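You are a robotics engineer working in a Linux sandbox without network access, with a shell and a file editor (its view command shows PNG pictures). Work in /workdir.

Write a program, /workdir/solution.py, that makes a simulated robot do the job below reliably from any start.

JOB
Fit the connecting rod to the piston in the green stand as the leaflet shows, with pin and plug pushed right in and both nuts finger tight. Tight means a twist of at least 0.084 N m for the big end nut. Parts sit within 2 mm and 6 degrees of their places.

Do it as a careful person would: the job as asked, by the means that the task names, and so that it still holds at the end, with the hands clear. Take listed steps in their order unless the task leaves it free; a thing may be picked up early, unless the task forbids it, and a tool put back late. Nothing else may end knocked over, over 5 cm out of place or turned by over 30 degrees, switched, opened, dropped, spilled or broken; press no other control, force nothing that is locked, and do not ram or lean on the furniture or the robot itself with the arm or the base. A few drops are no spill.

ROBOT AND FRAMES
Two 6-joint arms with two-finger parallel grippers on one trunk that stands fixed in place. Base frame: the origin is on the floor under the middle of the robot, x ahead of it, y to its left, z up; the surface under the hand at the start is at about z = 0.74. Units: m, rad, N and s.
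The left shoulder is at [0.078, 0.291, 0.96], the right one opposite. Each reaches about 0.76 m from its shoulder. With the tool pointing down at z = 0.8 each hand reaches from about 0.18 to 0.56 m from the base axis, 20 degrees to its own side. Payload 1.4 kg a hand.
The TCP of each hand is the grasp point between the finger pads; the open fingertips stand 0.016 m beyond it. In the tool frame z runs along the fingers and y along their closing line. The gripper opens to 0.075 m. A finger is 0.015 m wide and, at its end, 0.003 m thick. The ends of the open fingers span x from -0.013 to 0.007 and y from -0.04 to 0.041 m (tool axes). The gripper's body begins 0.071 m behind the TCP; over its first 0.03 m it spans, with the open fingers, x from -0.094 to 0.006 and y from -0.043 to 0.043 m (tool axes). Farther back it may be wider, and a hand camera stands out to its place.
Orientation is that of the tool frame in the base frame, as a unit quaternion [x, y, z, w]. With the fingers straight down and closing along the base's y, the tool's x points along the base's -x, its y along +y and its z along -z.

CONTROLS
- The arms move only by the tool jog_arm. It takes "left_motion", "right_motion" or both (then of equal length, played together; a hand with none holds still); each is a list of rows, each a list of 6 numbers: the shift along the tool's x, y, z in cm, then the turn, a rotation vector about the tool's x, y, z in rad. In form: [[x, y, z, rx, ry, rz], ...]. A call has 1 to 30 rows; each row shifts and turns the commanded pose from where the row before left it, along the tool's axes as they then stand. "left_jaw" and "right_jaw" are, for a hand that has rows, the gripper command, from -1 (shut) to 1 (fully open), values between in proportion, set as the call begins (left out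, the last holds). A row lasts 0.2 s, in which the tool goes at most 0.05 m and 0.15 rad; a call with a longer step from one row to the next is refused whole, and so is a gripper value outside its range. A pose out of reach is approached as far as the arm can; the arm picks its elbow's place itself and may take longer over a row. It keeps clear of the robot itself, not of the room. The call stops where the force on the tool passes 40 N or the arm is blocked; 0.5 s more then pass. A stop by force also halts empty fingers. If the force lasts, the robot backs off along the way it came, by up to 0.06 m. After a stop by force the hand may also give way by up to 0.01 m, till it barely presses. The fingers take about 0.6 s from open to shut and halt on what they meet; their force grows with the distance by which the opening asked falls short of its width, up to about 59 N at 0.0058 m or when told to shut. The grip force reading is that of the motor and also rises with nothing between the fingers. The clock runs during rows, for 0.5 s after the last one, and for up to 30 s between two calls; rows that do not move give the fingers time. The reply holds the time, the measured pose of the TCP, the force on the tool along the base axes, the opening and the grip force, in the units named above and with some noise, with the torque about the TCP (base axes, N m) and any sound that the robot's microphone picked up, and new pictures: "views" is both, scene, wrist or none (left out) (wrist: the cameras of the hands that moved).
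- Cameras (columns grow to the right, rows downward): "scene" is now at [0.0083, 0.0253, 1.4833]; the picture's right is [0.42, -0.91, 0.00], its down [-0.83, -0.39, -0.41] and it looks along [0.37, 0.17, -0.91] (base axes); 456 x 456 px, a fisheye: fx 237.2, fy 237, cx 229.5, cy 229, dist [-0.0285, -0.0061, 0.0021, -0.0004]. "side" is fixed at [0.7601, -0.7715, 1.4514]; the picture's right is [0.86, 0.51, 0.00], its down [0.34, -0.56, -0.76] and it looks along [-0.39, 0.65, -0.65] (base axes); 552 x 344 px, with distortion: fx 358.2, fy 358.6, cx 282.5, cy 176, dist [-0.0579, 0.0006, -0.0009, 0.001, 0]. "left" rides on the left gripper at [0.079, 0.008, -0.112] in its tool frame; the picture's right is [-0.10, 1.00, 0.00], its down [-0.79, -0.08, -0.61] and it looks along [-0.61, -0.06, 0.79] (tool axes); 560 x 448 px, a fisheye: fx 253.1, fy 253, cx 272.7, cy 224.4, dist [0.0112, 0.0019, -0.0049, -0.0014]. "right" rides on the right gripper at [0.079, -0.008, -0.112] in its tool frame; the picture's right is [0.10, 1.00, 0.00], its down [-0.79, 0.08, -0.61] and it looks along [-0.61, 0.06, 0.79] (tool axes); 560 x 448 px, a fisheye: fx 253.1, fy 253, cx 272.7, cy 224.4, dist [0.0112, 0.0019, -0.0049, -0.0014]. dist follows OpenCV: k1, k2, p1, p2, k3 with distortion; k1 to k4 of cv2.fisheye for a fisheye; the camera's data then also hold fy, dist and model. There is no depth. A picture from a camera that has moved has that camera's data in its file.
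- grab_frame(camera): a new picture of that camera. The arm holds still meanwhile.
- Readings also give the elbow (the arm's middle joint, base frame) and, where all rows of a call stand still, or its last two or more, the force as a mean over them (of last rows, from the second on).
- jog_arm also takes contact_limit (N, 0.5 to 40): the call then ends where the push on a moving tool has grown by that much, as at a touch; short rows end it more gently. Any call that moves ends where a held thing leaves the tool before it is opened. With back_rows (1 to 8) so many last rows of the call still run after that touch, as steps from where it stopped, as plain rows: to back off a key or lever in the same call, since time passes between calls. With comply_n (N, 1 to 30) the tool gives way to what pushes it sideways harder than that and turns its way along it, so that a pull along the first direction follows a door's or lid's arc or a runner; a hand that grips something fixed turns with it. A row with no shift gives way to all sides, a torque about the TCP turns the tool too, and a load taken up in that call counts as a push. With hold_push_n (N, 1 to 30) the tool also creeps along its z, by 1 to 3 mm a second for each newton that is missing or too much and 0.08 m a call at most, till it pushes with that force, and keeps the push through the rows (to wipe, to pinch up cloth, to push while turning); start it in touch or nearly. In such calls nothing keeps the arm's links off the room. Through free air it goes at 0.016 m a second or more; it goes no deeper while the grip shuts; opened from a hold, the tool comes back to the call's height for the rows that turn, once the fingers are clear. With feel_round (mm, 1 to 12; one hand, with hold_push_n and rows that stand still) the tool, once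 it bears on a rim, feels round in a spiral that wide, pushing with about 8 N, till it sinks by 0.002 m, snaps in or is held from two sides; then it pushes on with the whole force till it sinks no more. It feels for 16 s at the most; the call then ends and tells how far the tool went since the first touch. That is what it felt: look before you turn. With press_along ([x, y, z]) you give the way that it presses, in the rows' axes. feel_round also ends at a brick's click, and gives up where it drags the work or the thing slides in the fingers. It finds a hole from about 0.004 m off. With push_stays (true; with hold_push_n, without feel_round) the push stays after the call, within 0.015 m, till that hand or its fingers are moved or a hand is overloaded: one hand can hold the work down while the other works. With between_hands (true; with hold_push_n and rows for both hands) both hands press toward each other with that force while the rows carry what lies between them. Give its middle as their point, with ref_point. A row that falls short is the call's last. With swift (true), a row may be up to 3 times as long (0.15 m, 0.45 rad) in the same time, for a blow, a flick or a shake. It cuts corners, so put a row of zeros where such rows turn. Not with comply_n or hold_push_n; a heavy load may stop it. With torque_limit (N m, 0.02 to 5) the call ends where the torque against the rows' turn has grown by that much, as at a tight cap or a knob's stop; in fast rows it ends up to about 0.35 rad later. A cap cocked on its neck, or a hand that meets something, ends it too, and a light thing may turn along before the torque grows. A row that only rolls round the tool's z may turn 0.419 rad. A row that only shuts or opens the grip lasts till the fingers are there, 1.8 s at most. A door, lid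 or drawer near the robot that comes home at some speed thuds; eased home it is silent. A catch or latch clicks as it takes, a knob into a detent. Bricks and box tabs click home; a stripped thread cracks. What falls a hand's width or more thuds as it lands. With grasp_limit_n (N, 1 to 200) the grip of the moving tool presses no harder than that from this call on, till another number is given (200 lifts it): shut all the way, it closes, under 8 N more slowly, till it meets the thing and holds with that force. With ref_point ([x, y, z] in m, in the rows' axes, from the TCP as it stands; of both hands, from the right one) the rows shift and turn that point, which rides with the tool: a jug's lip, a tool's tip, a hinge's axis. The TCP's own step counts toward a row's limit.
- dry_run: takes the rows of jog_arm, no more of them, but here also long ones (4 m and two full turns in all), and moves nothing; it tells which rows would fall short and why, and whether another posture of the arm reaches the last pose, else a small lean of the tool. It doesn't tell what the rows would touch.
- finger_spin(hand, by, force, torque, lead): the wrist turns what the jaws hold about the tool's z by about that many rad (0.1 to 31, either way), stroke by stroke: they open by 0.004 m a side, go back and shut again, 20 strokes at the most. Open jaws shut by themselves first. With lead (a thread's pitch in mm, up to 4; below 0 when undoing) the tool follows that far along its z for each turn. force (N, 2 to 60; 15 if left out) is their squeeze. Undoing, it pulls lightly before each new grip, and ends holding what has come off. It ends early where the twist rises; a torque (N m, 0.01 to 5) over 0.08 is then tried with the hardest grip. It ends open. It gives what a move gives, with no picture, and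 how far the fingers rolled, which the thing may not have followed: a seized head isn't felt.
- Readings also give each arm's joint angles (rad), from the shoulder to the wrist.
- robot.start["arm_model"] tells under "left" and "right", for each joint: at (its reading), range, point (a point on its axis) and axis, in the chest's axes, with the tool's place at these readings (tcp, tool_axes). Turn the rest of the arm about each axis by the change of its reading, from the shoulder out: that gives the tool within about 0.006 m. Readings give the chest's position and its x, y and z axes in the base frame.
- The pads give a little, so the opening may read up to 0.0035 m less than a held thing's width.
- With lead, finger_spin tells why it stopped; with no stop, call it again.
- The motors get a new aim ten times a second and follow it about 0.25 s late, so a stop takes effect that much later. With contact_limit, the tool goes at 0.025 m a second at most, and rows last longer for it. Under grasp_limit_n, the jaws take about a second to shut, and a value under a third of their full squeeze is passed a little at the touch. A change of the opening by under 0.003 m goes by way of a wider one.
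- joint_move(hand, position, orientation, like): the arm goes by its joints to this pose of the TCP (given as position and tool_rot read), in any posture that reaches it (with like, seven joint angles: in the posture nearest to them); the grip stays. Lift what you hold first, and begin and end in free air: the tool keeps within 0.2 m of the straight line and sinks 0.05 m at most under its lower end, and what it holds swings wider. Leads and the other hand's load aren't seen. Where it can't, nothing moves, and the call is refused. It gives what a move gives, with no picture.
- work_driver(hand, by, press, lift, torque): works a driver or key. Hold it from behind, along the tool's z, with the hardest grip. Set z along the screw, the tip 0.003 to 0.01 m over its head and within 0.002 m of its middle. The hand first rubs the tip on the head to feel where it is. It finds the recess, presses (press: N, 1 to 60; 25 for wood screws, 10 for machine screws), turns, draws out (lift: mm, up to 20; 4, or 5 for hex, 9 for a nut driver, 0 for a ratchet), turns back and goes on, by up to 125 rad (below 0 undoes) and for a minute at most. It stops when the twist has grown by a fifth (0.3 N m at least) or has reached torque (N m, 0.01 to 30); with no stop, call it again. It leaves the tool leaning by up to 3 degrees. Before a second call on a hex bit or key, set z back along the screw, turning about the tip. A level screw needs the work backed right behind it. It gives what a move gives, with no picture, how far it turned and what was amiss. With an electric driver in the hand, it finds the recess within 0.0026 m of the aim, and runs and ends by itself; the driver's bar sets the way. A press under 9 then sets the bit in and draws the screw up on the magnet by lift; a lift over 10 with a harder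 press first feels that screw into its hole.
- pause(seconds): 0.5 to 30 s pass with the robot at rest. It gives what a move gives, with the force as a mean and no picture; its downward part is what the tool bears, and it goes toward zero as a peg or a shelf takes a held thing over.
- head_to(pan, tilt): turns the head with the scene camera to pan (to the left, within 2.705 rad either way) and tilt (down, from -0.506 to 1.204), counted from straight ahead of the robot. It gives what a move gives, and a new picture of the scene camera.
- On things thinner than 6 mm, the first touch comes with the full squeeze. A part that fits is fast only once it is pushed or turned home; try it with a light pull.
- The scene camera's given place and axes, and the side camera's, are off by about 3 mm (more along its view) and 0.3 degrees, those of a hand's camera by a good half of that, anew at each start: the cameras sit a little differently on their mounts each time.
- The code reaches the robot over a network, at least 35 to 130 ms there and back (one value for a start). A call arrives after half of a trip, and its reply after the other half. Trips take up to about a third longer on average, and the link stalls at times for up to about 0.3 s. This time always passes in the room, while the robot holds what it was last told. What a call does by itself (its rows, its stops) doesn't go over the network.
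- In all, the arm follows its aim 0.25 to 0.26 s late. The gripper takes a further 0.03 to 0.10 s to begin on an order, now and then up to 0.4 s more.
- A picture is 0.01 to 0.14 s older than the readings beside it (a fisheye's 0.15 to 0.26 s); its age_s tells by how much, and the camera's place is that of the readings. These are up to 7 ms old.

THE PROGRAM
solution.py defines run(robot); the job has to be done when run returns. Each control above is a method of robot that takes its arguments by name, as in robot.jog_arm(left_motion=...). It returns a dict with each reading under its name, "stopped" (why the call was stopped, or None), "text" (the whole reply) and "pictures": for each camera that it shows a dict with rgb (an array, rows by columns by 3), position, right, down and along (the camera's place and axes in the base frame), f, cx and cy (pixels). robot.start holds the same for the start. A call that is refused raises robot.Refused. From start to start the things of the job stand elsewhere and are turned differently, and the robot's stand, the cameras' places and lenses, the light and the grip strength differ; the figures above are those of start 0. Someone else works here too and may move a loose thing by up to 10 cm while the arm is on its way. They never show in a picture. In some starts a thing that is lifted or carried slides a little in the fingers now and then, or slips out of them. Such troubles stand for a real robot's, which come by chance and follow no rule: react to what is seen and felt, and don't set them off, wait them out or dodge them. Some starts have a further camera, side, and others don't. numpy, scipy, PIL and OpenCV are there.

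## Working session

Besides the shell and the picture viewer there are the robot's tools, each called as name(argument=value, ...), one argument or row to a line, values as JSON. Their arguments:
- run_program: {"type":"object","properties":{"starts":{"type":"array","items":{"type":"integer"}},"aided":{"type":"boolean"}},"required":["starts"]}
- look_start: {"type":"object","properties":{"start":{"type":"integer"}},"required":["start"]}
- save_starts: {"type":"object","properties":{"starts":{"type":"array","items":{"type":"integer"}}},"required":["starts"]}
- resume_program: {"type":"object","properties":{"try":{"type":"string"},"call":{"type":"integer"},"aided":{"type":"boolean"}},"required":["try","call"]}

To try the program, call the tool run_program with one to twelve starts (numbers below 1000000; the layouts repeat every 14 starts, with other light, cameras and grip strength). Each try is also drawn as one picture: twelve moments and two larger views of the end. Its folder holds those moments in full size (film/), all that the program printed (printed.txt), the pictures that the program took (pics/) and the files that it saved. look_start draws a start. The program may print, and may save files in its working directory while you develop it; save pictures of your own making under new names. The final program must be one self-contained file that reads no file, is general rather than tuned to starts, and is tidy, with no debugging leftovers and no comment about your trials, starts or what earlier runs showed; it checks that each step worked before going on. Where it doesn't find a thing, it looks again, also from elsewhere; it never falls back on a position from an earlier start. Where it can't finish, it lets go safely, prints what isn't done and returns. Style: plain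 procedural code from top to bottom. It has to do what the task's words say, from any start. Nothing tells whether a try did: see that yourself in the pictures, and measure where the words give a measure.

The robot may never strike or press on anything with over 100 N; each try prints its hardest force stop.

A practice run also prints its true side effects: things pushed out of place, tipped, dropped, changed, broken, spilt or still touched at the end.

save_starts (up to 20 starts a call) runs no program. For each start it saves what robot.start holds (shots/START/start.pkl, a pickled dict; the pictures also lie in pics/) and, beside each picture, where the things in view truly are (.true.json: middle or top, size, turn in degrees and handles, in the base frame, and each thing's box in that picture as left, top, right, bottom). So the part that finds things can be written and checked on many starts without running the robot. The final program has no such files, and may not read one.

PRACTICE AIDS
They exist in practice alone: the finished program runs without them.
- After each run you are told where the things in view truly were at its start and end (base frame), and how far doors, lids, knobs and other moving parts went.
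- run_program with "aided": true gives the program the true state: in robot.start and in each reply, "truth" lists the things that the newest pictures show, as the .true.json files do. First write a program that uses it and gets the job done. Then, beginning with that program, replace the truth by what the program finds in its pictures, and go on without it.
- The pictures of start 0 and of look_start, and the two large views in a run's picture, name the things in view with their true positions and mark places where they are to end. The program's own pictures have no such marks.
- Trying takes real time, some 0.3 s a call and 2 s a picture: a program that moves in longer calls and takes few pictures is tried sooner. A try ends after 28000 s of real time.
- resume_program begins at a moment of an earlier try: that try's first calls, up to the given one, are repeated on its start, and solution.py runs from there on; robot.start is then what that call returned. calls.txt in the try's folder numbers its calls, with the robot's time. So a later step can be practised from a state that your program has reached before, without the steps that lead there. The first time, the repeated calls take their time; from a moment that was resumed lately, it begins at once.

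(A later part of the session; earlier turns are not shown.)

```bash
cd /workdir; cat src/20_mesh* src/40_vision* src/45_spot*; cat dev/lib.py dev/show.py; ls runs | tail -20
```

```text
# ---------------------------------------------------------------- meshes

def loft(rings, paint, closed=False):
    """A solid whose skin runs through a row of equal polygons (mm): its triangles and its edges."""
    rings = np.asarray(rings, float) * MM
    n, m = rings.shape[:2]
    corners = rings.reshape(-1, 3)
    faces = [[i * m + j, i * m + (j + 1) % m, (i + 1) % n * m + (j + 1) % m, (i + 1) % n * m + j]
             for i in range(n if closed else n - 1) for j in range(m)]
    if not closed:
        faces += [list(range(m))[::-1], list(range((n - 1) * m, n * m))]
    owner = np.array([k for k, f in enumerate(faces) for _ in f[2:]])
    tri = corners[[[f[0], f[i], f[i + 1]] for f in faces for i in range(1, len(f) - 1)]]
    area = np.cross(tri[:, 1] - tri[:, 0], tri[:, 2] - tri[:, 0]) * np.sign(np.linalg.det(tri).sum())
    normal = np.zeros((len(faces), 3))
    np.add.at(normal, owner, area / MM ** 2)
    normal = unit(normal)
    sides = {}
    for k, f in enumerate(faces):
        for a, b in zip(f, f[1:] + f[:1]):
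            sides.setdefault((min(a, b), max(a, b)), []).append(k)
    return dict(tri=tri, normal=normal[owner], sign=np.sign((area * normal[owner]).sum(1)),
                tri_paint=np.full(len(tri), paint), edge=corners[list(sides)],
                flanks=normal[list(sides.values())], paint=np.full(len(sides), paint))


def join(*solids):
    return {key: np.concatenate([s[key] for s in solids]) for key in solids[0]}


def placed(solid, T):
    return dict(solid, tri=apply(T, solid["tri"]), edge=apply(T, solid["edge"]),
                normal=solid["normal"] @ T[:3, :3].T, flanks=solid["flanks"] @ T[:3, :3].T)


def plate(outline, x0, x1, paint):
    """An outline in y and z, drawn out along x."""
    return loft([[(x, y, z) for y, z in outline] for x in (x0, x1)], paint)


def cuboid(x, y, z, paint):
    return plate([(y[0], z[0]), (y[1], z[0]), (y[1], z[1]), (y[0], z[1])], *x, paint)


def round_z(profile, paint, at=(0, 0), n=24):
    """A profile in radius and z, turned about an upright axis."""
    return loft([[(at[0] + r * np.cos(a), at[1] + r * np.sin(a), z) for r, z in profile]
                 for a in np.arange(n) * 2 * np.pi / n], paint, closed=True)


def round_x(profile, paint, half=0):
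    """A profile in radius and x, turned about x: all round, or its upper (1) or lower (-1) half."""
    angles = np.linspace(0, half * np.pi, 17) if half else np.arange(24) * np.pi / 12
    return loft([[(x, r * np.cos(a), r * np.sin(a)) for r, x in profile] for a in angles], paint, closed=not half)


def tube(inner, outer, start, end):
    return [(inner, start), (outer, start), (outer, end), (inner, end)]


def hexagon(flats, z0, z1, paint, at=(0, 0), phase=0.0):
    r = flats / np.sqrt(3)
    return loft([[(at[0] + r * np.cos(a), at[1] + r * np.sin(a), z) for a in phase + np.arange(6) * np.pi / 3]
                 for z in (z0, z1)], paint)


def mirrored(half):
    return half + [(-y, z) for y, z in half[::-1]]


# ---------------------------------------------------------------- cameras

def make_view(picture, camera_pose):
    """A picture with the pose of its camera; 'masks' lists meshes that hide things in it."""
    image = picture["rgb"].astype(np.float32)
    fine = image - cv2.GaussianBlur(image, (0, 0), 1.5)
    grain = 1.5 * np.median(np.abs(fine[image.sum(2) > 60]))
    return dict(image=image, grain=max(grain, 0.7), T=camera_pose, masks=[], dist=np.array(picture["dist"]),
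                focal=np.array([picture["f"], picture["fy"]]), centre=np.array([picture["cx"], picture["cy"]]))


def stated_pose(picture):
    return pose(square(np.array([picture["right"], picture["down"], picture["along"]]).T), picture["position"])


def fisheye(view, angle):
    k, a2 = view["dist"], angle ** 2
    return 1 + a2 * (k[0] + a2 * (k[1] + a2 * (k[2] + a2 * k[3])))


def project(view, points):
    p = (points - view["T"][:3, 3]) @ view["T"][:3, :3]
    r = np.hypot(p[..., 0], p[..., 1]) + 1e-12
    angle = np.minimum(np.arctan2(r, p[..., 2]), 1.4)
    return p[..., :2] * (angle * fisheye(view, angle) / r)[..., None] * view["focal"] + view["centre"]


def rays(view, pixels):
    d = (pixels - view["centre"]) / view["focal"]
    angle = r = np.minimum(norm(d), 1.3)
    for _ in range(4):
        angle = r / fisheye(view, angle)
    local = np.concatenate([unit(d) * np.sin(angle)[..., None], np.cos(angle)[..., None]], -1)
    return local @ view["T"][:3, :3].T


def on_level(view, pixels, z):
    """Where the pixels' rays meet a level plane."""
    d, eye = rays(view, pixels), view["T"][:3, 3]
    return eye + d * ((z - eye[2]) / np.minimum(d[..., 2], -1e-3))[..., None]


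def in_frame(view, pixels, border=4):
    size = np.array(view["image"].shape[1::-1])
    inside = ((pixels > border) & (pixels < size - 1 - border)).all(-1)
    return inside & (norm((pixels - view["centre"]) / view["focal"]) < 1.04)


def lookup(image, pixels):
    pixels = pixels.astype(np.float32)
    return cv2.remap(image, pixels[..., 0], pixels[..., 1], cv2.INTER_LINEAR, borderMode=cv2.BORDER_REPLICATE)


# ---------------------------------------------------------------- fitting meshes to the edges in pictures

def hidden(eye, points, solid, slack=0.4 * MM):
    """Which points the solid hides from the eye."""
    corners = solid["tri"] - eye
    volume = np.linalg.det(corners)
    front = ((corners[:, 0] * solid["normal"]).sum(1) < 0) & (np.abs(volume) > 1e-13)
    corners = corners[front]
    dual = np.cross(corners[:, [1, 2, 0]], corners[:, [2, 0, 1]]) / volume[front, None, None]
    sight = points - eye
    sight = (sight - slack * unit(sight)).T
    a, b, c = (dual[:, i] @ sight for i in range(3))
    return solid["sign"][front] @ ((a > 0) & (b > 0) & (c > 0) & (a + b + c > 1)) > 0


def edge_samples(view, solid, masks=(), spacing=3.0):
    """Points on the visible edges of a placed solid, with each edge's outward normal in the picture."""
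    eye = view["T"][:3, 3]
    facing = np.einsum("efk,ek->ef", solid["flanks"], eye - solid["edge"].mean(1)) > 0
    rim = facing[:, 0] != facing[:, 1]
    crease = facing.all(1) & ((solid["flanks"][:, 0] * solid["flanks"][:, 1]).sum(1) < 0.85)
    chosen = np.flatnonzero((rim | crease) & (solid["paint"] != UNSEEN))
    ends = project(view, solid["edge"][chosen])
    length = norm(ends[:, 1] - ends[:, 0]) + 1e-6
    run = np.cumsum(length)
    marks = np.arange(spacing / 2, run[-1], spacing)
    which = np.searchsorted(run, marks)
    index, share = chosen[which], 1 - (run[which] - marks) / length[which]
    a, b = solid["edge"][index, 0], solid["edge"][index, 1]
    point = a + share[:, None] * (b - a)
    lifted = point + 0.05 * MM * unit(solid["flanks"][index].sum(1))
    pixel = project(view, point)
    normal = unit(project(view, point + 0.1 * MM * unit(b - a)) - pixel)[:, ::-1] * [1, -1]
    normal *= np.where(((project(view, lifted) - pixel) * normal).sum(1) < 0, -1, 1)[:, None]
    keep = in_frame(view, pixel)
    for other in (solid, *masks, *view["masks"]):
        keep[keep] = ~hidden(eye, lifted[keep], other)
    found = dict(point=point, pixel=pixel, normal=normal, rim=rim[index], paint=solid["paint"][index],
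                 index=index, share=share)
    return {key: value[keep] for key, value in found.items()}


def edge_offsets(view, samples, reach):
    """For each sample, how far along its normal the picture has an edge, and how clear that is (0 to 1)."""
    normal, step = samples["normal"], 0.5
    offsets = np.arange(-reach - 1.5, reach + 1.6, step)
    line = samples["pixel"][:, None] + offsets[:, None] * normal[:, None]
    tangent = (normal[:, ::-1] * [1, -1])[:, None]
    profile = sum(lookup(view["image"], line + side * tangent) for side in (-1.2, 0, 1.2)) / 3
    profile = profile ** 2 / (2 * profile.mean((1, 2), keepdims=True) + 2)
    slope = profile[:, 3:] - profile[:, :-3]
    grey = slope.mean(2, keepdims=True)
    slope = np.sqrt(grey[..., 0] ** 2 + 3 * ((slope - grey) ** 2).mean(2))
    before, here, after = slope[:, :-2], slope[:, 1:-1], slope[:, 2:]
    offsets = (offsets[3:] + offsets[:-3])[1:-1] / 2
    clear = here ** 2 / (here ** 2 + (2 + 2 * view["grain"]) ** 2)
    merit = ((here >= before) & (here > after)) * clear * here ** 0.3 * np.exp(-(offsets / reach) ** 2)
    best = (np.arange(len(merit)), merit.argmax(1))
    peak = 0.5 * (after - before)[best] / np.maximum((2 * here - before - after)[best], 1e-6)
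    return offsets[best[1]] + step * np.clip(peak, -0.5, 0.5), clear[best] ** 2 * (merit[best] > 0)


def crowded(samples):
    """Samples with another edge so near that the picture blurs the two into one."""
    apart = samples["pixel"][None] - samples["pixel"][:, None]
    normal = samples["normal"]
    across = np.abs((apart * normal[:, None]).sum(2))
    return ((across > 0.6) & (across < 2.8) & (norm(apart) < 3.2) & (np.abs(normal @ normal.T) > 0.9)).any(1)


def pixel_rates(view, samples, about):
    """How far each sample moves along its normal (px) as its solid is nudged about a point."""
    point, normal = samples["point"], samples["normal"]
    rate = np.stack([((project(view, point + 1e-5 * e) - samples["pixel"]) * normal).sum(1) for e in np.eye(3)], 1)
    return np.hstack([rate, np.cross(point - about, rate)]) / 1e-5


def edge_terms(view, solid, masks, reach):
    """Samples of a placed solid, their offsets to the picture's edges (px), and their weights."""
    samples = edge_samples(view, solid, masks, spacing=2.0 if reach < 3 else 3.0)
    if "only" in view:
        keep = samples["rim"] & (samples["paint"] == view["only"])
        samples = {key: value[keep] for key, value in samples.items()}
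    if not len(samples["point"]):
        return samples, np.zeros(0), np.zeros(0)
    offset, clear = edge_offsets(view, samples, reach)
    trust = np.where(crowded(samples), 0.15, 1.0) * np.where(samples["rim"], 1.0, 0.5)
    samples["match"] = np.sqrt(clear) * np.exp(-0.5 * (offset / 0.7) ** 2)
    samples["trust"] = trust
    return samples, offset, clear * trust


def fit(views, solid, guess, covariance, masks=(), reaches=(7, 5, 4, 3, 2.5, 2, 2), begin=None):
    """The pose of a solid, near the guess, that lays its edges on those in the views.

    Returns the pose, the information that the pictures hold about it, and the share of edges that match."""
    T = guess if begin is None else begin
    stiffness = np.linalg.inv(covariance)
    for reach in reaches:
        here = placed(solid, T)
        terms = [(view, *edge_terms(view, here, masks, reach)) for view in views]
        terms = [t for t in terms if len(t[2])]
        if sum(len(t[2]) for t in terms) < 8:
            return guess, np.zeros((6, 6)), 0.0
        rates = np.vstack([pixel_rates(view, samples, T[:3, 3]) for view, samples, _, _ in terms])
        offset, weight = (np.concatenate([t[i] for t in terms]) for i in (2, 3))
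        step = np.zeros(6)
        for scale in reach * np.array([0.6, 0.4, 0.25, 0.25]):
            w = weight / (1 + ((offset - rates @ step) / scale) ** 2) ** 2 / (0.3 * reach) ** 2
            information = rates.T @ (rates * w[:, None])
            step = np.linalg.solve(information + stiffness, rates.T @ (w * offset) + stiffness @ between(T, guess))
        T = nudge(T, step)
    match, trust = (np.concatenate([t[1][key] for t in terms]) for key in ("match", "trust"))
    return T, information, float(match @ trust / trust.sum())


def search(view, solid, guess, covariance, masks):
    """Like fit, from several beginnings where the guess may be many pixels off."""
    middle = apply(guess, solid["edge"].mean((0, 1)))
    pixel = project(view, middle)
    rates = (project(view, middle + 1e-4 * np.eye(3)) - pixel).T / 1e-4 @ carried(middle - guess[:3, 3])[:3]
    doubt = np.sqrt(np.linalg.eigvalsh(rates @ covariance @ rates.T)[-1])
    masks = [m for m in masks if overlap(view, placed(solid, guess), m, 3 * doubt + 8)]
    if doubt < 2.5:
        return fit([view], solid, guess, covariance, masks, reaches=(5, 4, 3, 2.5, 2, 2))
    steps = likely_shifts(view, edge_samples(view, placed(solid, guess), masks), int(min(3 * doubt, 60)))
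    fits = [fit([view], solid, guess, covariance, masks, begin=swung(view, guess, pixel, step)) for step in steps]
    return max(fits, key=lambda f: f[2] - 0.004 * between(guess, f[0]) @ np.linalg.solve(covariance, between(guess, f[0])))


def overlap(view, a, b, border):
    a, b = project(view, a["edge"][:, 0]), project(view, b["edge"][:, 0])
    return (a.min(0) < b.max(0) + border).all() and (b.min(0) < a.max(0) + border).all()


def edge_maps(view):
    """For each of six directions, how clearly the picture has an edge across it."""
    if "edges" not in view:
        image = cv2.GaussianBlur(view["image"], (0, 0), 0.8)
        dx, dy = (cv2.Sobel(image, cv2.CV_32F, *order) / 8 for order in ((1, 0), (0, 1)))
        xx, xy, yy = (dx * dx).sum(2), (dx * dy).sum(2), (dy * dy).sum(2)
        floor = 3 * (1 + view["grain"]) ** 2
        view["edges"] = [cv2.GaussianBlur(np.float32((np.cos(a) * (xx - yy) + np.sin(a) * 2 * xy) / (xx + yy + floor)),
                                          (0, 0), 1.0) for a in np.arange(6) * np.pi / 3]
    return view["edges"]


def gathered(shade, pixels, weights, reach):
    """For each shift up to the reach, what the weighted pixels gather from a one-channel image."""
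    spots = np.round(pixels).astype(int)
    low = spots.min(0)
    stamp = np.zeros(np.ptp(spots, axis=0)[::-1] + 1, np.float32)
    np.add.at(stamp, tuple((spots - low).T[::-1]), weights)
    size = np.array(stamp.shape[::-1]) + 2 * reach
    patch = cv2.warpAffine(shade, np.c_[np.eye(2), reach - low], tuple(map(int, size)), flags=cv2.INTER_NEAREST)
    return cv2.matchTemplate(patch, stamp, cv2.TM_CCORR)


def likely_shifts(view, samples, reach):
    """No shift, and the two shifts (px) that lay the samples best on the picture's edges."""
    sector = np.round(np.arctan2(*samples["normal"].T[::-1]) / (np.pi / 6)).astype(int) % 6
    total = np.zeros((2 * reach + 1,) * 2, np.float32)
    for i in np.unique(sector):
        total += gathered(edge_maps(view)[i], samples["pixel"][sector == i], 1.0, reach)
    steps = [np.zeros(2)]
    for _ in range(2):
        at = cv2.minMaxLoc(total)[3]
        cv2.circle(total, at, 6, -1e9, -1)
        steps += [np.subtract(at, reach)] * int(norm(np.subtract(at, reach)) > 3)
    return steps


def swung(view, T, pixel, step):
    """T swung about the camera so that what showed at a pixel shows a step away."""
    a, b = rays(view, np.array([pixel, pixel + step]))
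    return turn(unit(np.cross(a, b)) * np.arccos(min(a @ b, 1)), view["T"][:3, 3]) @ T


# ---------------------------------------------------------------- spotting things on the bench by colour and outline

PAINT = dict(stand=GREEN, leaflet=CREAM, block=CREAM, rod=STEEL, cap=STEEL, pin=STEEL, shell=COPPER, plug=COPPER,
             nut=BLACK)
SPOTTED = dict(block=0.5, rod=0.42, cap=0.33, pin=0.3, shell=0.15, plug=0.1, nut=0.25)

# The ways in which each thing can rest on the bench, the usual one first, and the turn after which each repeats.
ON_END, UPSIDE_DOWN = turn(-EY * 90 * DEG), turn(EX * 180 * DEG)
RESTS = dict(
    stand=[(shift(), 180)], leaflet=[(shift(), 360)], block=[(shift(), 180)], rod=[(shift(z=9.3) @ ON_END, 360)],
    cap=[(shift(), 180), (shift(z=12.5) @ ON_END, 360), (shift(z=23.8) @ UPSIDE_DOWN, 180)],
    shell=[(shift(z=20), 180), (shift(z=12.5) @ ON_END, 360), (UPSIDE_DOWN, 180)],
    pin=[(shift(z=7.9), 180)], plug=[(shift(z=8.1), 360), (shift(z=10) @ ON_END, 15)],
    nut=[(shift(), 60), (shift(z=6.5) @ turn(EX * 90 * DEG), 180)])


def grown(mask, border):
    return cv2.dilate(np.uint8(mask), np.ones((2 * border + 1,) * 2, np.uint8)) > 0


def silhouette(view, solid, border=0):
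    """A mask of the pixels that a placed solid covers, and where its corner lies in the picture."""
    front = ((solid["tri"][:, 0] - view["T"][:3, 3]) * solid["normal"]).sum(1) < 0
    corners = project(view, solid["tri"][front])
    low = np.floor(corners.min((0, 1))).astype(int) - border
    count = np.zeros(2 * (np.ceil(corners.max((0, 1))).astype(int) + border + 1 - low)[::-1], np.int16)
    for triangle, sign in zip(np.int32((corners - low + 0.25) * 32), solid["sign"][front]):
        count += cv2.fillConvexPoly(np.zeros_like(count), triangle, int(sign), shift=4)
    return cv2.resize(np.float32(count > 0), None, fx=0.5, fy=0.5, interpolation=cv2.INTER_AREA) > 0.6, low


def covered(view, solids, border):
    """A mask of the whole picture: the pixels on or near these solids."""
    mask = np.zeros(view["image"].shape[:2], np.uint8)
    for solid in solids:
        ahead = ((solid["tri"] - view["T"][:3, 3]) @ view["T"][:3, 2] > 0.02).all(1)
        for triangle in project(view, solid["tri"][ahead]):
            cv2.fillConvexPoly(mask, np.int32(triangle * 16), 1, shift=4)
    return grown(mask, border)


def paint_maps(view, known, area):
    """How much each pixel looks like each paint and like bare bench, within an area and apart from known solids.

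    An area is a pose on the bench and half its length and width."""
    pixels = np.moveaxis(np.indices(view["image"].shape[:2])[::-1], 0, -1).astype(float)
    free = in_frame(view, pixels) & ~covered(view, known, 1) & ~covered(view, view["masks"], 4)
    free &= (np.abs(apply(inv(area[0]), on_level(view, pixels, BENCH))[..., :2]) < area[1]).all(-1)
    r, g, b = np.moveaxis(np.log(cv2.GaussianBlur(view["image"], (0, 0), 0.6) + 6), -1, 0)
    light, warm, green = (r + g + b) / 3, r - b, g - (r + b) / 2
    bare = free & (warm <= np.percentile(warm[free], 45) + 0.05) if free.any() else ~free
    near = cv2.GaussianBlur(np.float32(bare), (0, 0), 14) + 1e-4
    light, warm, green = (x - np.median(x[bare]) for x in (light, warm, green))
    light, warm = (x - cv2.GaussianBlur(np.float32(x * bare), (0, 0), 14) / near for x in (light, warm))

    def ramp(x, low, high):
        return np.float32(np.clip((x - low) / (high - low), 0, 1))

    copper, leafy = ramp(warm, 0.55, 0.9), ramp(green, 0.1, 0.25) * ramp(warm, 0.6, 0.4)
    maps = {GREEN: leafy, COPPER: copper, BLACK: ramp(light, -0.2, -0.6) * (1 - leafy) * (1 - copper),
            CREAM: ramp(light, 0.1, 0.3) * ramp(warm, 0.1, 0.25), STEEL: ramp(warm, 0.07, 0.2) * (1 - leafy)}
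    bench = ramp(np.abs(light), 0.4, 0.2) * ramp(warm, 0.2, 0.07)
    return {paint: shade * free for paint, shade in maps.items()}, np.where(free, bench, np.float32(0.1))


def spot(view, sort, known, area, rests):
    """Likely resting poses of a sort of thing in an area, best first, each with a score up to 1."""
    maps, bench = paint_maps(view, known, area)
    shade, solid, found = maps[PAINT[sort]], MESH[sort], []
    size = np.sort(np.ptp(solid["edge"], axis=(0, 1))) * view["focal"][0] / norm((view["T"] - area[0])[:3, 3])
    heat = cv2.GaussianBlur(shade, (0, 0), size[1] / 4) * cv2.blur(bench, (int(2 * size[2]) + 3,) * 2)
    rim = int(np.clip(size[0] / 4, 2, 6))
    for _ in range(6):
        _, peak, _, pixel = cv2.minMaxLoc(heat)
        cv2.circle(heat, pixel, int(0.6 * size[2] + 2), 0, -1)
        if peak < 0.02:
            break
        tried = []
        for rest, period in rests:
            for yaw in np.arange(0, period, 10) * DEG:
                T = turn(EZ * yaw) @ rest
                centre = (apply(T, solid["edge"]).min((0, 1)) + apply(T, solid["edge"]).max((0, 1))) / 2
                T[:3, 3] += on_level(view, np.array(pixel), BENCH + centre[2]) - centre
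                inside, low = silhouette(view, placed(solid, T), rim + 2)
                ring = grown(inside, rim + 1) & ~grown(inside, 1)
                if not inside.any():
                    continue
                reach = int(0.35 * size[2] + 2)
                a, b = (gathered(image, np.argwhere(mask)[:, ::-1] + low, 1 / mask.sum(), reach)
                        for image, mask in ((shade, inside), (0.5 * (bench + 1 - shade), ring)))
                _, score, _, at = cv2.minMaxLoc(a * b * b)
                ends = on_level(view, np.array([pixel, np.add(pixel, at) - reach]), BENCH + centre[2])
                tried.append((score, pose(p=ends[1] - ends[0]) @ T))
        found += sorted(tried, key=lambda entry: -entry[0])[:1]
    return sorted(found, key=lambda entry: -entry[0])


def best_fit(view, solid, guesses, covariance, masks, random, rounds):
    """The best of many fits that begin near the guesses, or near the best one so far."""
    fits = [fit([view], solid, T, covariance, masks) for T in guesses]
    for _ in range(rounds):
        T = nudge(max(fits, key=lambda f: f[2])[0], random.multivariate_normal(np.zeros(6), covariance))
        fits.append(fit([view], solid, T, covariance, masks))
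    T, _, score = max(fits, key=lambda f: f[2], default=(None, None, 0.0))
    return T, score


import pickle,glob,json,os,sys,time
for f in sorted(glob.glob('/workdir/src/*.py')): exec(compile(open(f).read(),f,'exec'))
np.set_printoptions(precision=1,suppress=True,linewidth=220)
_s=open('/workdir/dev/vt.py').read(); exec(_s[_s.index('def draw'):_s.index('def bundle')])
import sys,pickle,cv2,numpy as np
# show.py out cols scale crop(x0,y0,x1,y1|-) files...
out,cols,sc,crop=sys.argv[1],int(sys.argv[2]),float(sys.argv[3]),sys.argv[4]
ims=[]
for f in sys.argv[5:]:
    if f.endswith('.pkl'):
        d=pickle.load(open(f,'rb')); im=(list(d['pictures'].values())[0] if 'pictures' in d else d)['rgb'][:,:,::-1]
    else: im=cv2.imread(f)
    wrist=im.shape[:2]==(448,560)
    if crop!='-':
        x0,y0,x1,y1=map(int,crop.split(',')); im=im[y0:y1,x0:x1]
    if wrist: im=im[::-1,::-1]
    im=cv2.resize(np.ascontiguousarray(im),None,fx=sc,fy=sc,interpolation=cv2.INTER_CUBIC if sc>1 else cv2.INTER_AREA)
    cv2.putText(im,f.split('/')[-1][:-4],(3,14),0,0.5,(0,255,255),1)
    ims.append(im)
H=max(i.shape[0] for i in ims);W=max(i.shape[1] for i in ims)
ims=[np.pad(i,((0,H-i.shape[0]),(0,W-i.shape[1]),(0,0))) for i in ims]
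while len(ims)%cols: ims.append(np.zeros_like(ims[0]))
cv2.imwrite('/workdir/v/'+out+'.png',np.vstack([np.hstack(ims[i:i+cols]) for i in range(0,len(ims),cols)]))
007_start6
007_start7
007_start8
007_start9
008_start2
009_start0
009_start10
010_start0
010_start10
011_start0
011_start2
012_start0
013_start0
014_start0
015_start0
016_start0
016_start2
017_start0
018_start0
019_start0
```

View /workdir/start0/pics/000_scene.png

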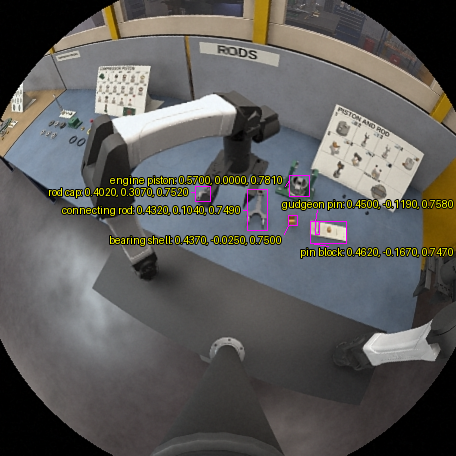

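```bash
cd /workdir; ls v; ls runs | head -30; cat shots/0/pics/000_scene.true.json | head -c 3500
```

```text
a.png
b.png
c.png
s0.png
scenes.png
002_start0
003_start0
003_start1
003_start2
004_start0
004_start1
004_start2
004_start7
005_start0
005_start14
005_start28
006_start0
006_start14
006_start28
006_start42
006_start56
006_start70
007_start0
007_start1
007_start10
007_start11
007_start2
007_start3
007_start4
007_start5
007_start6
007_start7
007_start8
007_start9
008_start2
{"time_s": 0.0, "things": [{"name": "connecting rod", "centre": [0.432, 0.104, 0.749], "size": [0.066, 0.019, 0.158], "yaw": -76.0, "tilt": 90, "foot_top_z": [0.74, 0.759], "box": [247, 189, 267, 230]}, {"name": "gudgeon pin", "centre": [0.45, -0.119, 0.758], "size": [0.016, 0.016, 0.041], "yaw": -76.0, "tilt": 90, "foot_top_z": [0.75, 0.766], "box": [315, 221, 319, 234]}, {"name": "pin plug", "centre": [0.462, -0.163, 0.758], "size": [0.016, 0.016, 0.02], "yaw": -76.0, "tilt": 90, "foot_top_z": [0.749, 0.766]}, {"name": "bearing shell", "centre": [0.437, -0.025, 0.75], "size": [0.04, 0.025, 0.02], "yaw": 27.0, "tilt": 0, "foot_top_z": [0.74, 0.76], "box": [288, 215, 297, 225]}, {"name": "rod cap", "centre": [0.402, 0.307, 0.752], "size": [0.066, 0.019, 0.024], "yaw": -13.0, "tilt": 0, "foot_top_z": [0.74, 0.764], "box": [195, 186, 210, 201]}, {"name": "big end nut", "centre": [0.645, -0.196, 0.746], "size": [0.013, 0.015, 0.013], "yaw": 20.0, "tilt": 0, "foot_top_z": [0.74, 0.753]}, {"name": "big end nut", "centre": [0.617, -0.313, 0.746], "size": [0.013, 0.015, 0.013], "yaw": 2.0, "tilt": 0, "foot_top_z": [0.74, 0.753]}, {"name": "engine piston", "centre": [0.57, 0.0, 0.781], "size": [0.06, 0.06, 0.054], "yaw": -90.0, "tilt": 0, "foot_top_z": [0.754, 0.808], "box": [289, 175, 309, 196]}, {"name":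 "pin block", "centre": [0.462, -0.167, 0.747], "size": [0.146, 0.056, 0.014], "yaw": -76.0, "tilt": 0, "foot_top_z": [0.74, 0.754], "box": [310, 221, 346, 243]}]}
```

```bash
cd /workdir; ls runs/002_start0 runs/002_start0/pics runs/003_start0 runs/003_start0/pics | head -120; cat dev/e1.py
```

```text
runs/002_start0:
calls.txt
film
film.png
leaf0.pkl
leaf1.pkl
leaf2.pkl
leaf3.pkl
leaf4.pkl
leaf5.pkl
leaf6.pkl
leaf7.pkl
leaf8.pkl
leaf9.pkl
pics
printed.txt
solution.py
stand0.pkl
stand1.pkl
stand2.pkl
stand3.pkl
stand4.pkl
stand5.pkl
stand6.pkl

runs/002_start0/pics:
000_left.json
000_left.png
000_right.json
000_right.png
000_scene.json
000_scene.png
000_side.json
000_side.png
001_scene.json
001_scene.png
006_right.json
006_right.png
009_right.json
009_right.png
011_right.json
011_right.png
013_right.json
013_right.png
015_right.json
015_right.png
018_right.json
018_right.png
020_right.json
020_right.png
022_right.json
022_right.png
024_right.json
024_right.png
026_right.json
026_right.png
030_left.json
030_left.png
032_left.json
032_left.png
034_left.json
034_left.png
037_left.json
037_left.png
039_left.json
039_left.png
041_left.json
041_left.png
044_left.json
044_left.png

runs/003_start0:
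calls.txt
film
film.png
log.pkl
pics
printed.txt
solution.py

runs/003_start0/pics:
000_left.json
000_left.png
000_right.json
000_right.png
000_scene.json
000_scene.png
000_side.json
000_side.png
def run(robot):
    S['r'] = robot.start
    import os; print(os.getcwd(), dir(robot))
    print(robot.start.get('truth'))
    r = robot.head_to(pan=0.0, tilt=0.95); print(r['text'], r.keys()); S['r'] = r
    for i in range(3):
        r = jog(robot, 'left', [[0]*6]); print(r['left_position'], r['left_tool_rot'])
    print(r['text'])
    for i, (p, az, tilt) in enumerate([((.50, -.26, 1.0), 0, 35), ((.60, -.15, .98), 0, 35), ((.60, -.26, .98), 0, 35), ((.60, -.36, .98), 0, 35), ((.62, -.15, .90), 0, 35), ((.62, -.26, .90), 0, 35), ((.62, -.36, .90), 0, 35), ((.68, -.36, 1.0), 0, 55), ((.68, -.26, 1.0), 0, 55), ((.68, -.15, 1.0), 0, 55)]):
        go(robot, 'right', pose(tool_R(D(az), D(tilt)), p))
        r = snap(robot, 'right', 'leaf%d' % i)
    print(r['text'], r.keys())
    go(robot, 'right', pose(tool_R(0, 0), (.3, -.4, .98)))
    for i, (p, az, tilt) in enumerate([((.50, .03, .92), -30, 20), ((.57, .0, .93), -30, 40), ((.60, .0, .93), 0, 55), ((.58, -.04, .93), -70, 55), ((.49, .0, .86), 0, 30),  ((.48, .0, .80), 0, 30), ((.45, .05, .80), -20, 0)]):
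        go(robot, 'left', pose(tool_R(D(az), D(tilt)), p))
        r = snap(robot, 'left', 'stand%d' % i)
```

```bash
cd /workdir; python3 dev/show.py a 2 1.0 - runs/002_start0/leaf{2,5,6,8}.pkl
```

```text
(no output)
```

View /workdir/v/a.png

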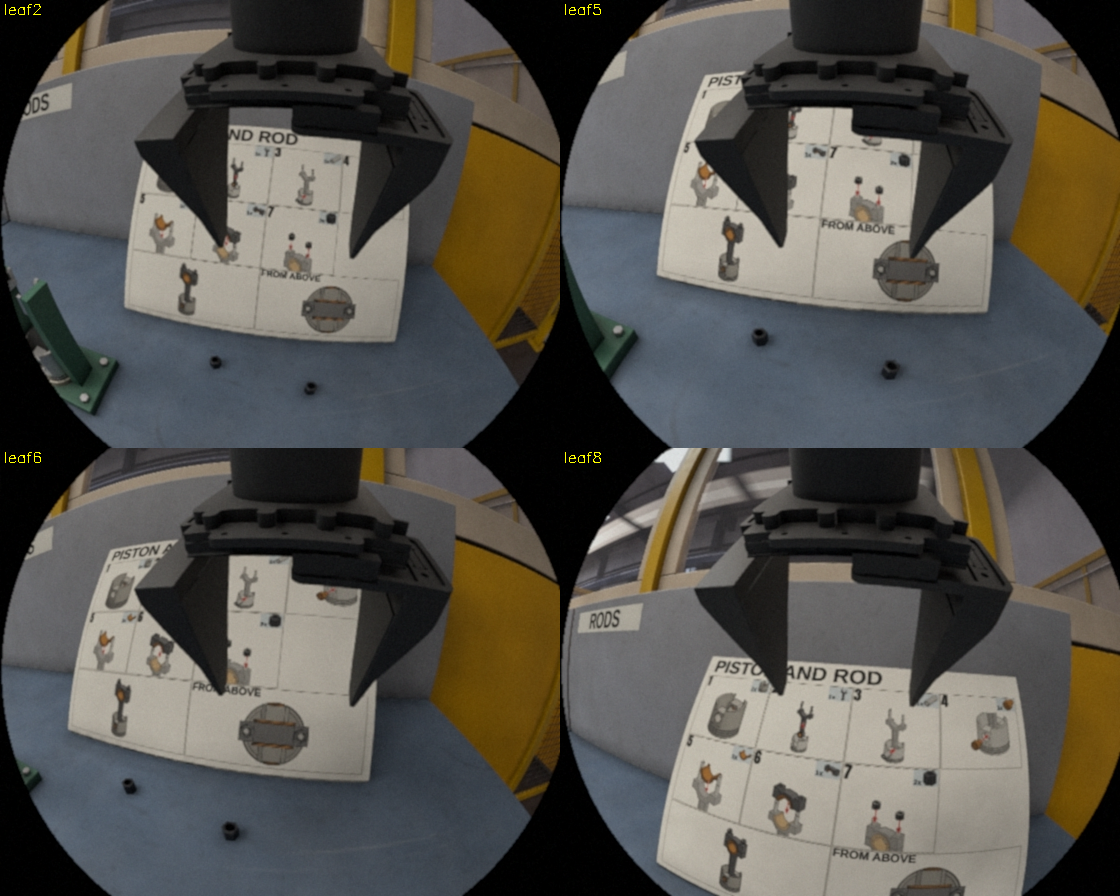

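```bash
cd /workdir; grep -h "J[1-6]" runs/019_start0/log.txt runs/018_start0/log.txt runs/017_start0/log.txt | head -40; sed -n 88,175p runs/016_start0/trace.txt | cut -c1-130 | head -70; ls -l --time-style=full-iso runs/006_start*/calls.txt runs/007_start*/calls.txt runs/007_start*/solution.py | awk '{print $7,$9}'; tail -n1 runs/007_start0/calls.txt runs/006_start0/calls.txt
```

```text
[98 208s 29s] J4 1 0.02 2 [12.6 16.  -8.1  3.6 14.6 13.6]
[104 223s 47s] J4 1 0.02 5 [ 9.8 17.2  8.8  4.8 10.1 18.5]
[110 235s 62s] J4 -1 0.02 2 [ 9.1 14.9 11.8 11.  17.1  7.9]
[116 250s 82s] J4 -1 0.02 5 [ 5.9  8.9 -3.4 13.2  3.9  4.8]
[122 262s 98s] J5 1 0.02 2 [-1.7 -1.7  0.9  3.6  3.6 -3. ]
[128 277s 117s] J5 1 0.02 5 [ 0.1 -4.9  2.7 -2.9  0.6 -2.9]
[134 289s 132s] J2 1 0.02 2 [-1.9  3.8 -3.3 -5.4  2.6 -4.5]
[140 304s 152s] J2 1 0.02 5 [ -3.4  -3.5  -3.2  -9.6  -7.3 -10. ]
[96 200s 200s] J4 1.2 [ 3.2  9.  -2.2  2. ]
[100 204s 204s] J4 1.5 [ 7.2  8.7 -2.   0.3]
[104 207s 209s] J4 1.8 [ 7.1 17.2 -1.5  0.8]
[108 211s 213s] J4 2.2 [18.3 17.2 -5.8 -1.7]
[112 215s 217s] J4 2.8 [ 18.2  16.9 -11.   -6.7]
[116 219s 221s] J2 1.2 [ 0.   0.2 -0.1 -0.4]
[120 223s 225s] J2 1.5 [ 0.9 -0.  -0.1  0.1]
[124 227s 229s] J2 1.8 [ 5.8  4.7 -0.2 -1. ]
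[128 230s 234s] J2 2.2 [ 12.1   3.4 -11.5  -5.5]
[132 235s 238s] J2 2.8 [ 26.9  29.8 -19.2 -18.7]
[136 239s 243s] J5 1.2 [-0.6  0.4 -0.3 -0.3]
[140 242s 248s] J5 1.5 [ 0.4 -0.1  0.1 -0.2]
[144 246s 252s] J5 1.8 [ 1.7  3.6 -3.2 -0.2]
[148 250s 256s] J5 2.2 [ 7.2  3.6 -5.4 -2.5]
[152 254s 260s] J5 2.8 [ 7.8  7.  -5.6 -3.1]
[156 258s 264s] J3 1.2 [10.8  8.9 -0.5  0.1]
[160 262s 268s] J3 1.5 [ 0.   2.1 -0.2  0.1]
[164 266s 272s] J3 1.8 [12.9  5.1 -0.  -0. ]
[168 270s 276s] J3 2.2 [17.5  5.1 -0.9  0. ]
[172 273s 280s] J3 2.8 [ 12.9  13.7 -12.6  -9.1]
[176 277s 283s] J1 1.2 [ 3.3  0.3 -1.2  1.9]
[180 281s 287s] J1 1.5 [-0.5 -1.6  1.7  0.7]
[184 285s 292s] J1 1.8 [ 3.2 -4.6  0.2  1.2]
[188 289s 295s] J1 2.2 [ 0.7 -0.6 -0.6  0.4]
[192 293s 299s] J1 2.8 [ 0.3  3.3 -1.9  0.1]
124 j2 l tip -1.9 0.3 115.7 | dq -1 -1 1 -4 1 1 | e 1 -19 -16 -75 4 -0 | g 17.5 28 | F 1 -1 -3
125 j2 l tip -0.6 -0.9 117.8 | dq 0 0 -2 -7 2 -1 | e -0 -20 -13 -74 -13 2 | g 17.5 29 | F 1 -1 -2
126 j8 l tip -0.3 0.3 114.7 | dq 1 7 1 -5 -2 2 | e -1 20 -15 -40 -10 -1 | g 17.5 30 | F -2 1 1
127 j2 l tip 2.5 -1.5 114.6 | dq -4 18 -1 -47 -20 -2 | e 2 17 -13 -52 -9 2 | g 17.5 29 | F -2 0 -1
128 j2 l tip 4.3 -0.0 114.7 | dq 2 4 1 -15 -3 1 | e -1 22 -16 -32 -8 0 | g 17.5 29 | F -1 2 1
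129 j2 l tip 3.9 -1.0 114.8 | dq -2 1 -1 -1 -2 0 | e 1 20 -14 -4 12 0 | g 17.5 29 | F -2 1 1
130 j2 l tip 4.4 -0.7 114.5 | dq 2 1 0 -2 3 -1 | e -1 25 -15 -6 2 1 | g 17.5 29 | F -1 2 2
131 j2 l tip 5.0 0.7 114.3 | dq 2 -0 2 -3 1 1 | e -1 23 -17 7 10 -1 | g 17.5 30 | F -1 2 1
132 j2 l tip 5.4 0.8 113.9 | dq 1 1 -2 3 4 -0 | e -1 20 -13 13 19 1 | g 17.5 29 | F -2 1 0
133 j2 l tip 1.7 1.6 106.1 | dq 0 2 -0 32 12 2 | e -0 -22 -14 -4 15 -1 | g 17.5 29 | F 0 -0 -3
134 j2 l tip 2.3 2.6 105.9 | dq 3 -0 -1 5 3 -1 | e -2 -20 -13 -17 7 2 | g 17.5 29 | F 1 1 -3
135 j2 l tip 1.0 1.2 104.4 | dq -1 -1 -2 14 8 -2 | e 1 -54 -12 -8 15 2 | g 17.5 29 | F 2 -1 -5
136 j2 l tip 1.0 1.5 104.4 | dq 1 -1 1 2 3 1 | e -1 -53 -15 -12 4 -1 | g 17.5 29 | F 2 -2 -5
137 j2 l tip 1.5 2.4 104.3 | dq 3 -2 -1 6 6 -1 | e -2 -55 -14 -11 7 1 | g 17.5 29 | F 1 -0 -4
138 j2 l tip 0.1 1.4 104.9 | dq 0 -8 -1 18 14 3 | e -0 -55 -14 -11 10 -2 | g 17.5 29 | F 2 -0 -5
139 j2 l tip -0.4 0.4 105.6 | dq -1 -1 2 -3 0 -1 | e 1 -19 -16 -11 6 1 | g 17.5 28 | F 0 -0 -3
140 j10 l tip 0.7 1.5 98.9 | dq 2 18 0 -19 -1 -1 | e -1 14 -15 -26 -11 1 | g 17.5 28 | F -0 1 -1
141 j22 l tip -0.5 0.7 89.4 | dq 3 16 5 -12 21 1 | e -2 43 30 119 15 -2 | g 17.5 29 | F 3 -3 5
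142 j3 l tip -0.1 2.1 88.1 | dq 1 3 -4 8 -5 -5 | e -0 -4 2 -8 4 5 | g 17.5 29 | F 2 -1 0
143 j6 l tip -2.0 -1.7 88.4 | dq -5 -1 2 -3 6 1 | e 3 -0 -4 3 -5 -0 | g 33.6 0 | F 0 -1 0
144 j11 l tip -42.0 -1.0 85.7 | dq -59 -77 161 -61 -56 -33 | e 1 -8 -0 0 4 0 | g 33.6 0 | F 1 -1 0
145 j6 l tip -42.9 -2.5 85.4 | dq -2 1 -0 -0 -0 1 | e 1 -2 -2 1 0 -1 | g 75.0 0 | F 0 -0 -0
147 j30 l tip -405.7 513.4 283.6 | dq 1843 -1050 -20 1771 650 338 | e -129 304 -119 -117 -13 -46 | g 75.0 0 | F 1 -1 -1
148 j11 l tip -338.0 554.7 238.5 | dq -136 325 -110 -130 -17 -45 | e -6 8 -13 8 1 -3 | g 75.0 0 | F 0 -1 -0
149 h0 l tip -338.0 554.7 238.5 | dq 0 0 0 0 0 0 | e -6 8 -13 8 1 -3 | g 75.0 0 | F 0 -0 0
151 j21 r tip -81.9 -181.5 74.4 | dq 1082 1033 -859 197 -230 620 | e 2 -5 -6 -4 1 -3 | g 75.0 0 | F 3 2 -1
153 j25 r tip -132.5 -121.2 37.7 | dq 374 -655 1492 -1729 373 -452 | e -3 -2 -2 4 3 3 | g 31.5 0 | F -0 0 0
155 j21 r tip -113.4 -160.4 78.2 | dq -112 258 -866 1303 -280 -1285 | e -2 -4 4 8 -6 1 | g 74.7 0 | F 1 1 0
157 j20 r tip -133.9 -122.0 38.0 | dq 120 -261 877 -1314 299 1288 | e -0 -3 2 -11 4 -0 | g 32.2 0 | F -1 0 -0
159 j11 r tip -134.2 -122.0 15.2 | dq 1 84 15 -106 1 1 | e -1 1 -4 -6 3 -1 | g 32.2 0 | F -0 -1 1
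160 j2 r tip -132.5 -122.7 15.6 | dq -2 3 0 -9 3 -0 | e 1 21 -3 -21 14 0 | g 32.2 0 | F -1 -1 2
161 j2 r tip -132.8 -121.8 14.9 | dq 3 3 -2 1 2 1 | e -2 20 -0 -22 -1 -1 | g 32.2 0 | F -1 -0 3
162 j2 r tip -132.4 -122.5 14.9 | dq -2 0 2 -4 -1 -1 | e 1 -2 -4 4 15 1 | g 32.2 0 | F -1 -1 2
163 j6 r tip -132.6 -121.7 15.4 | dq 3 -1 -1 2 3 2 | e -1 -0 -2 -2 -3 -2 | g 15.0 28 | F -0 -0 -0
164 j2 r tip -132.6 -121.8 15.4 | dq 0 0 0 0 0 0 | e -1 -0 -2 -2 -3 -2 | g 15.0 28 | F 0 -0 0
165 j10 r tip -133.8 -123.4 42.2 | dq -6 -108 -15 133 -10 -7 | e 1 -6 -2 -5 5 3 | g 15.0 28 | F 0 -0 -1
167 j14 r tip -74.6 -1.4 40.6 | dq 209 367 -711 492 259 375 | e -1 -5 -7 -4 1 -0 | g 15.0 28 | F -2 -1 0
169 j8 r tip -67.7 -1.6 40.6 | dq -7 -1 30 -78 -2 -48 | e -0 -2 -6 -9 4 -0 | g 15.0 28 | F -0 0 0
00:00:00.000000000 runs/006_start0/calls.txt
00:00:00.000000000 runs/006_start14/calls.txt
00:00:00.000000000 runs/006_start28/calls.txt
00:00:00.000000000 runs/006_start42/calls.txt
00:00:00.000000000 runs/006_start56/calls.txt
00:00:00.000000000 runs/006_start70/calls.txt
00:00:00.000000000 runs/007_start0/calls.txt
14:52:53.146554539 runs/007_start0/solution.py
00:00:00.000000000 runs/007_start1/calls.txt
14:52:52.049602744 runs/007_start1/solution.py
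00:00:00.000000000 runs/007_start10/calls.txt
14:52:04.562639675 runs/007_start10/solution.py
00:00:00.000000000 runs/007_start11/calls.txt
14:51:23.876386630 runs/007_start11/solution.py
00:00:00.000000000 runs/007_start2/calls.txt
14:52:06.616339122 runs/007_start2/solution.py
00:00:00.000000000 runs/007_start3/calls.txt
14:51:24.435422016 runs/007_start3/solution.py
00:00:00.000000000 runs/007_start4/calls.txt
14:52:46.174780664 runs/007_start4/solution.py
00:00:00.000000000 runs/007_start5/calls.txt
14:52:07.739312995 runs/007_start5/solution.py
00:00:00.000000000 runs/007_start6/calls.txt
14:52:04.482435109 runs/007_start6/solution.py
00:00:00.000000000 runs/007_start7/calls.txt
14:51:23.469516274 runs/007_start7/solution.py
00:00:00.000000000 runs/007_start8/calls.txt
14:52:50.792046199 runs/007_start8/solution.py
00:00:00.000000000 runs/007_start9/calls.txt
14:51:20.801270973 runs/007_start9/solution.py
==> runs/007_start0/calls.txt <==
10 14.4 s grab_frame

==> runs/006_start0/calls.txt <==
124 240.1 s grab_frame
```

```bash
cd /workdir; ls runs/016_start0/*.pkl | xargs -n1 basename | tr '\n' ' '; ls runs/016_start2/*.pkl | xargs -n1 basename | tr '\n' ' '; python3 dev/pv.py 016_start0 154 156 016_start2 200 202 names=block zoom=block raw=1 size=560x420; sed -n 1,40p dev/vt.py
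```

```text
ck_cal.pkl ck_pin.pkl ck_pinnear.pkl ck_rod.pkl ck_roddone.pkl ck_rodsunk.pkl p0005.pkl p0006.pkl p0007.pkl p0008.pkl p0009.pkl p0010.pkl p0012.pkl p0014.pkl p0016.pkl p0018.pkl p0020.pkl p0022.pkl p0024.pkl p0026.pkl p0028.pkl p0030.pkl p0033.pkl p0035.pkl p0037.pkl p0039.pkl p0041.pkl p0043.pkl p0045.pkl p0047.pkl p0049.pkl p0051.pkl p0054.pkl p0056.pkl p0061.pkl p0069.pkl p0071.pkl p0090.pkl p0093.pkl p0095.pkl p0146.pkl p0149.pkl p0150.pkl p0152.pkl p0154.pkl p0156.pkl p0158.pkl p0166.pkl p0168.pkl p0170.pkl ck_cal.pkl ck_pin.pkl ck_pinnear.pkl ck_rod.pkl ck_roddone.pkl ck_rodsunk.pkl p0005.pkl p0006.pkl p0007.pkl p0008.pkl p0009.pkl p0010.pkl p0012.pkl p0014.pkl p0016.pkl p0018.pkl p0020.pkl p0023.pkl p0026.pkl p0028.pkl p0030.pkl p0032.pkl p0035.pkl p0037.pkl p0039.pkl p0041.pkl p0043.pkl p0045.pkl p0047.pkl p0049.pkl p0051.pkl p0053.pkl p0057.pkl p0059.pkl p0071.pkl p0079.pkl p0081.pkl p0089.pkl p0092.pkl p0094.pkl p0194.pkl p0197.pkl p0198.pkl p0200.pkl p0202.pkl p0211.pkl p0213.pkl p0215.pkl import pickle,glob,json,os,sys,time
for f in ('../old/src0/10_math.py','../old/src0/20_mesh.py','../dev/shapes.py','../old/src0/40_vision.py'):
    exec(open(os.path.join(os.path.dirname(os.path.abspath(__file__)),f)).read())
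np.set_printoptions(precision=2,suppress=True,linewidth=200)
if os.path.exists('/workdir/dev/par.json'):
    for k,v in json.load(open('/workdir/dev/par.json')).items():
        if k in PAR: PAR[k].update({a:b for a,b in v.items() if a in PAR[k]})
def load(f):
    d=pickle.load(open(f,'rb')); (cam,p),=d['pictures'].items()
    v=make_view(p,stated_pose(p)); v['cam']=cam; v['r']=d['prev']; v['name']=f; v['stated']=v['T'].copy()
    return v
def draw(view,solids,sc=3,box=None,size=None,flip=True):
    S=[edge_samples(view,s,[o for o in solids if o is not s],spacing=1.5) for s in solids]
    px=np.vstack([s['pixel'] for s in S])
    if box is None:
        if len(px)==0: px=np.array([[0,0],[559,447.]])
        lo=px.min(0)-12;hi=px.max(0)+12
    else: lo,hi=np.array(box[:2],float),np.array(box[2:],float)
    if size is not None:
        sc=min(size[0]/(hi-lo)[0],size[1]/(hi-lo)[1]); lo=(lo+hi)/2-np.array(size)/2/sc
    else: size=((hi-lo)*sc).astype(int)
    A=np.array([[sc,0,-lo[0]*sc],[0,sc,-lo[1]*sc]])
    im=np.clip(view['image']*min(2.5,120/np.median(view['image'][60:180,150:400])),0,255)
    im=cv2.warpAffine(im[:,:,::-1].astype(np.uint8),A,tuple(int(x) for x in size),flags=cv2.INTER_CUBIC)
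    for s,c in zip(S,itertools.cycle([(0,0,255),(0,255,255),(255,0,255),(255,255,0)])):
        for p in (s['pixel']-lo)*sc: cv2.circle(im,tuple(np.round(p*16).astype(int)),10,c,-1,cv2.LINE_AA,4)
    return np.ascontiguousarray(im[::-1,::-1]) if flip else im
def sheet(ims,cols,out='a'):
    H=max(i.shape[0] for i in ims);W=max(i.shape[1] for i in ims)
    ims=[np.pad(i,((0,H-i.shape[0]),(0,W-i.shape[1]),(0,0))) for i in ims]
    while len(ims)%cols: ims.append(np.zeros_like(ims[0]))
    cv2.imwrite('/workdir/v/'+out+'.png',np.vstack([np.hstack(ims[i:i+cols]) for i in range(0,len(ims),cols)]))
def bundle(name,groups,free,its=6,sig=3.0,reach=None,quiet=False):
    """groups: dict(views,T,guess,cov); view may have 'kw' and 'L' (local transform)"""
    P=PAR[name]; p0=np.array([P[k] for k in free],float); n=len(free)
    for it in range(its):
        rc=reach or (4 if it<its//3 else 3 if it<2*its//3 else 2)
        cache={}
        def meshes(kw):
            k=tuple(kw.items())
```

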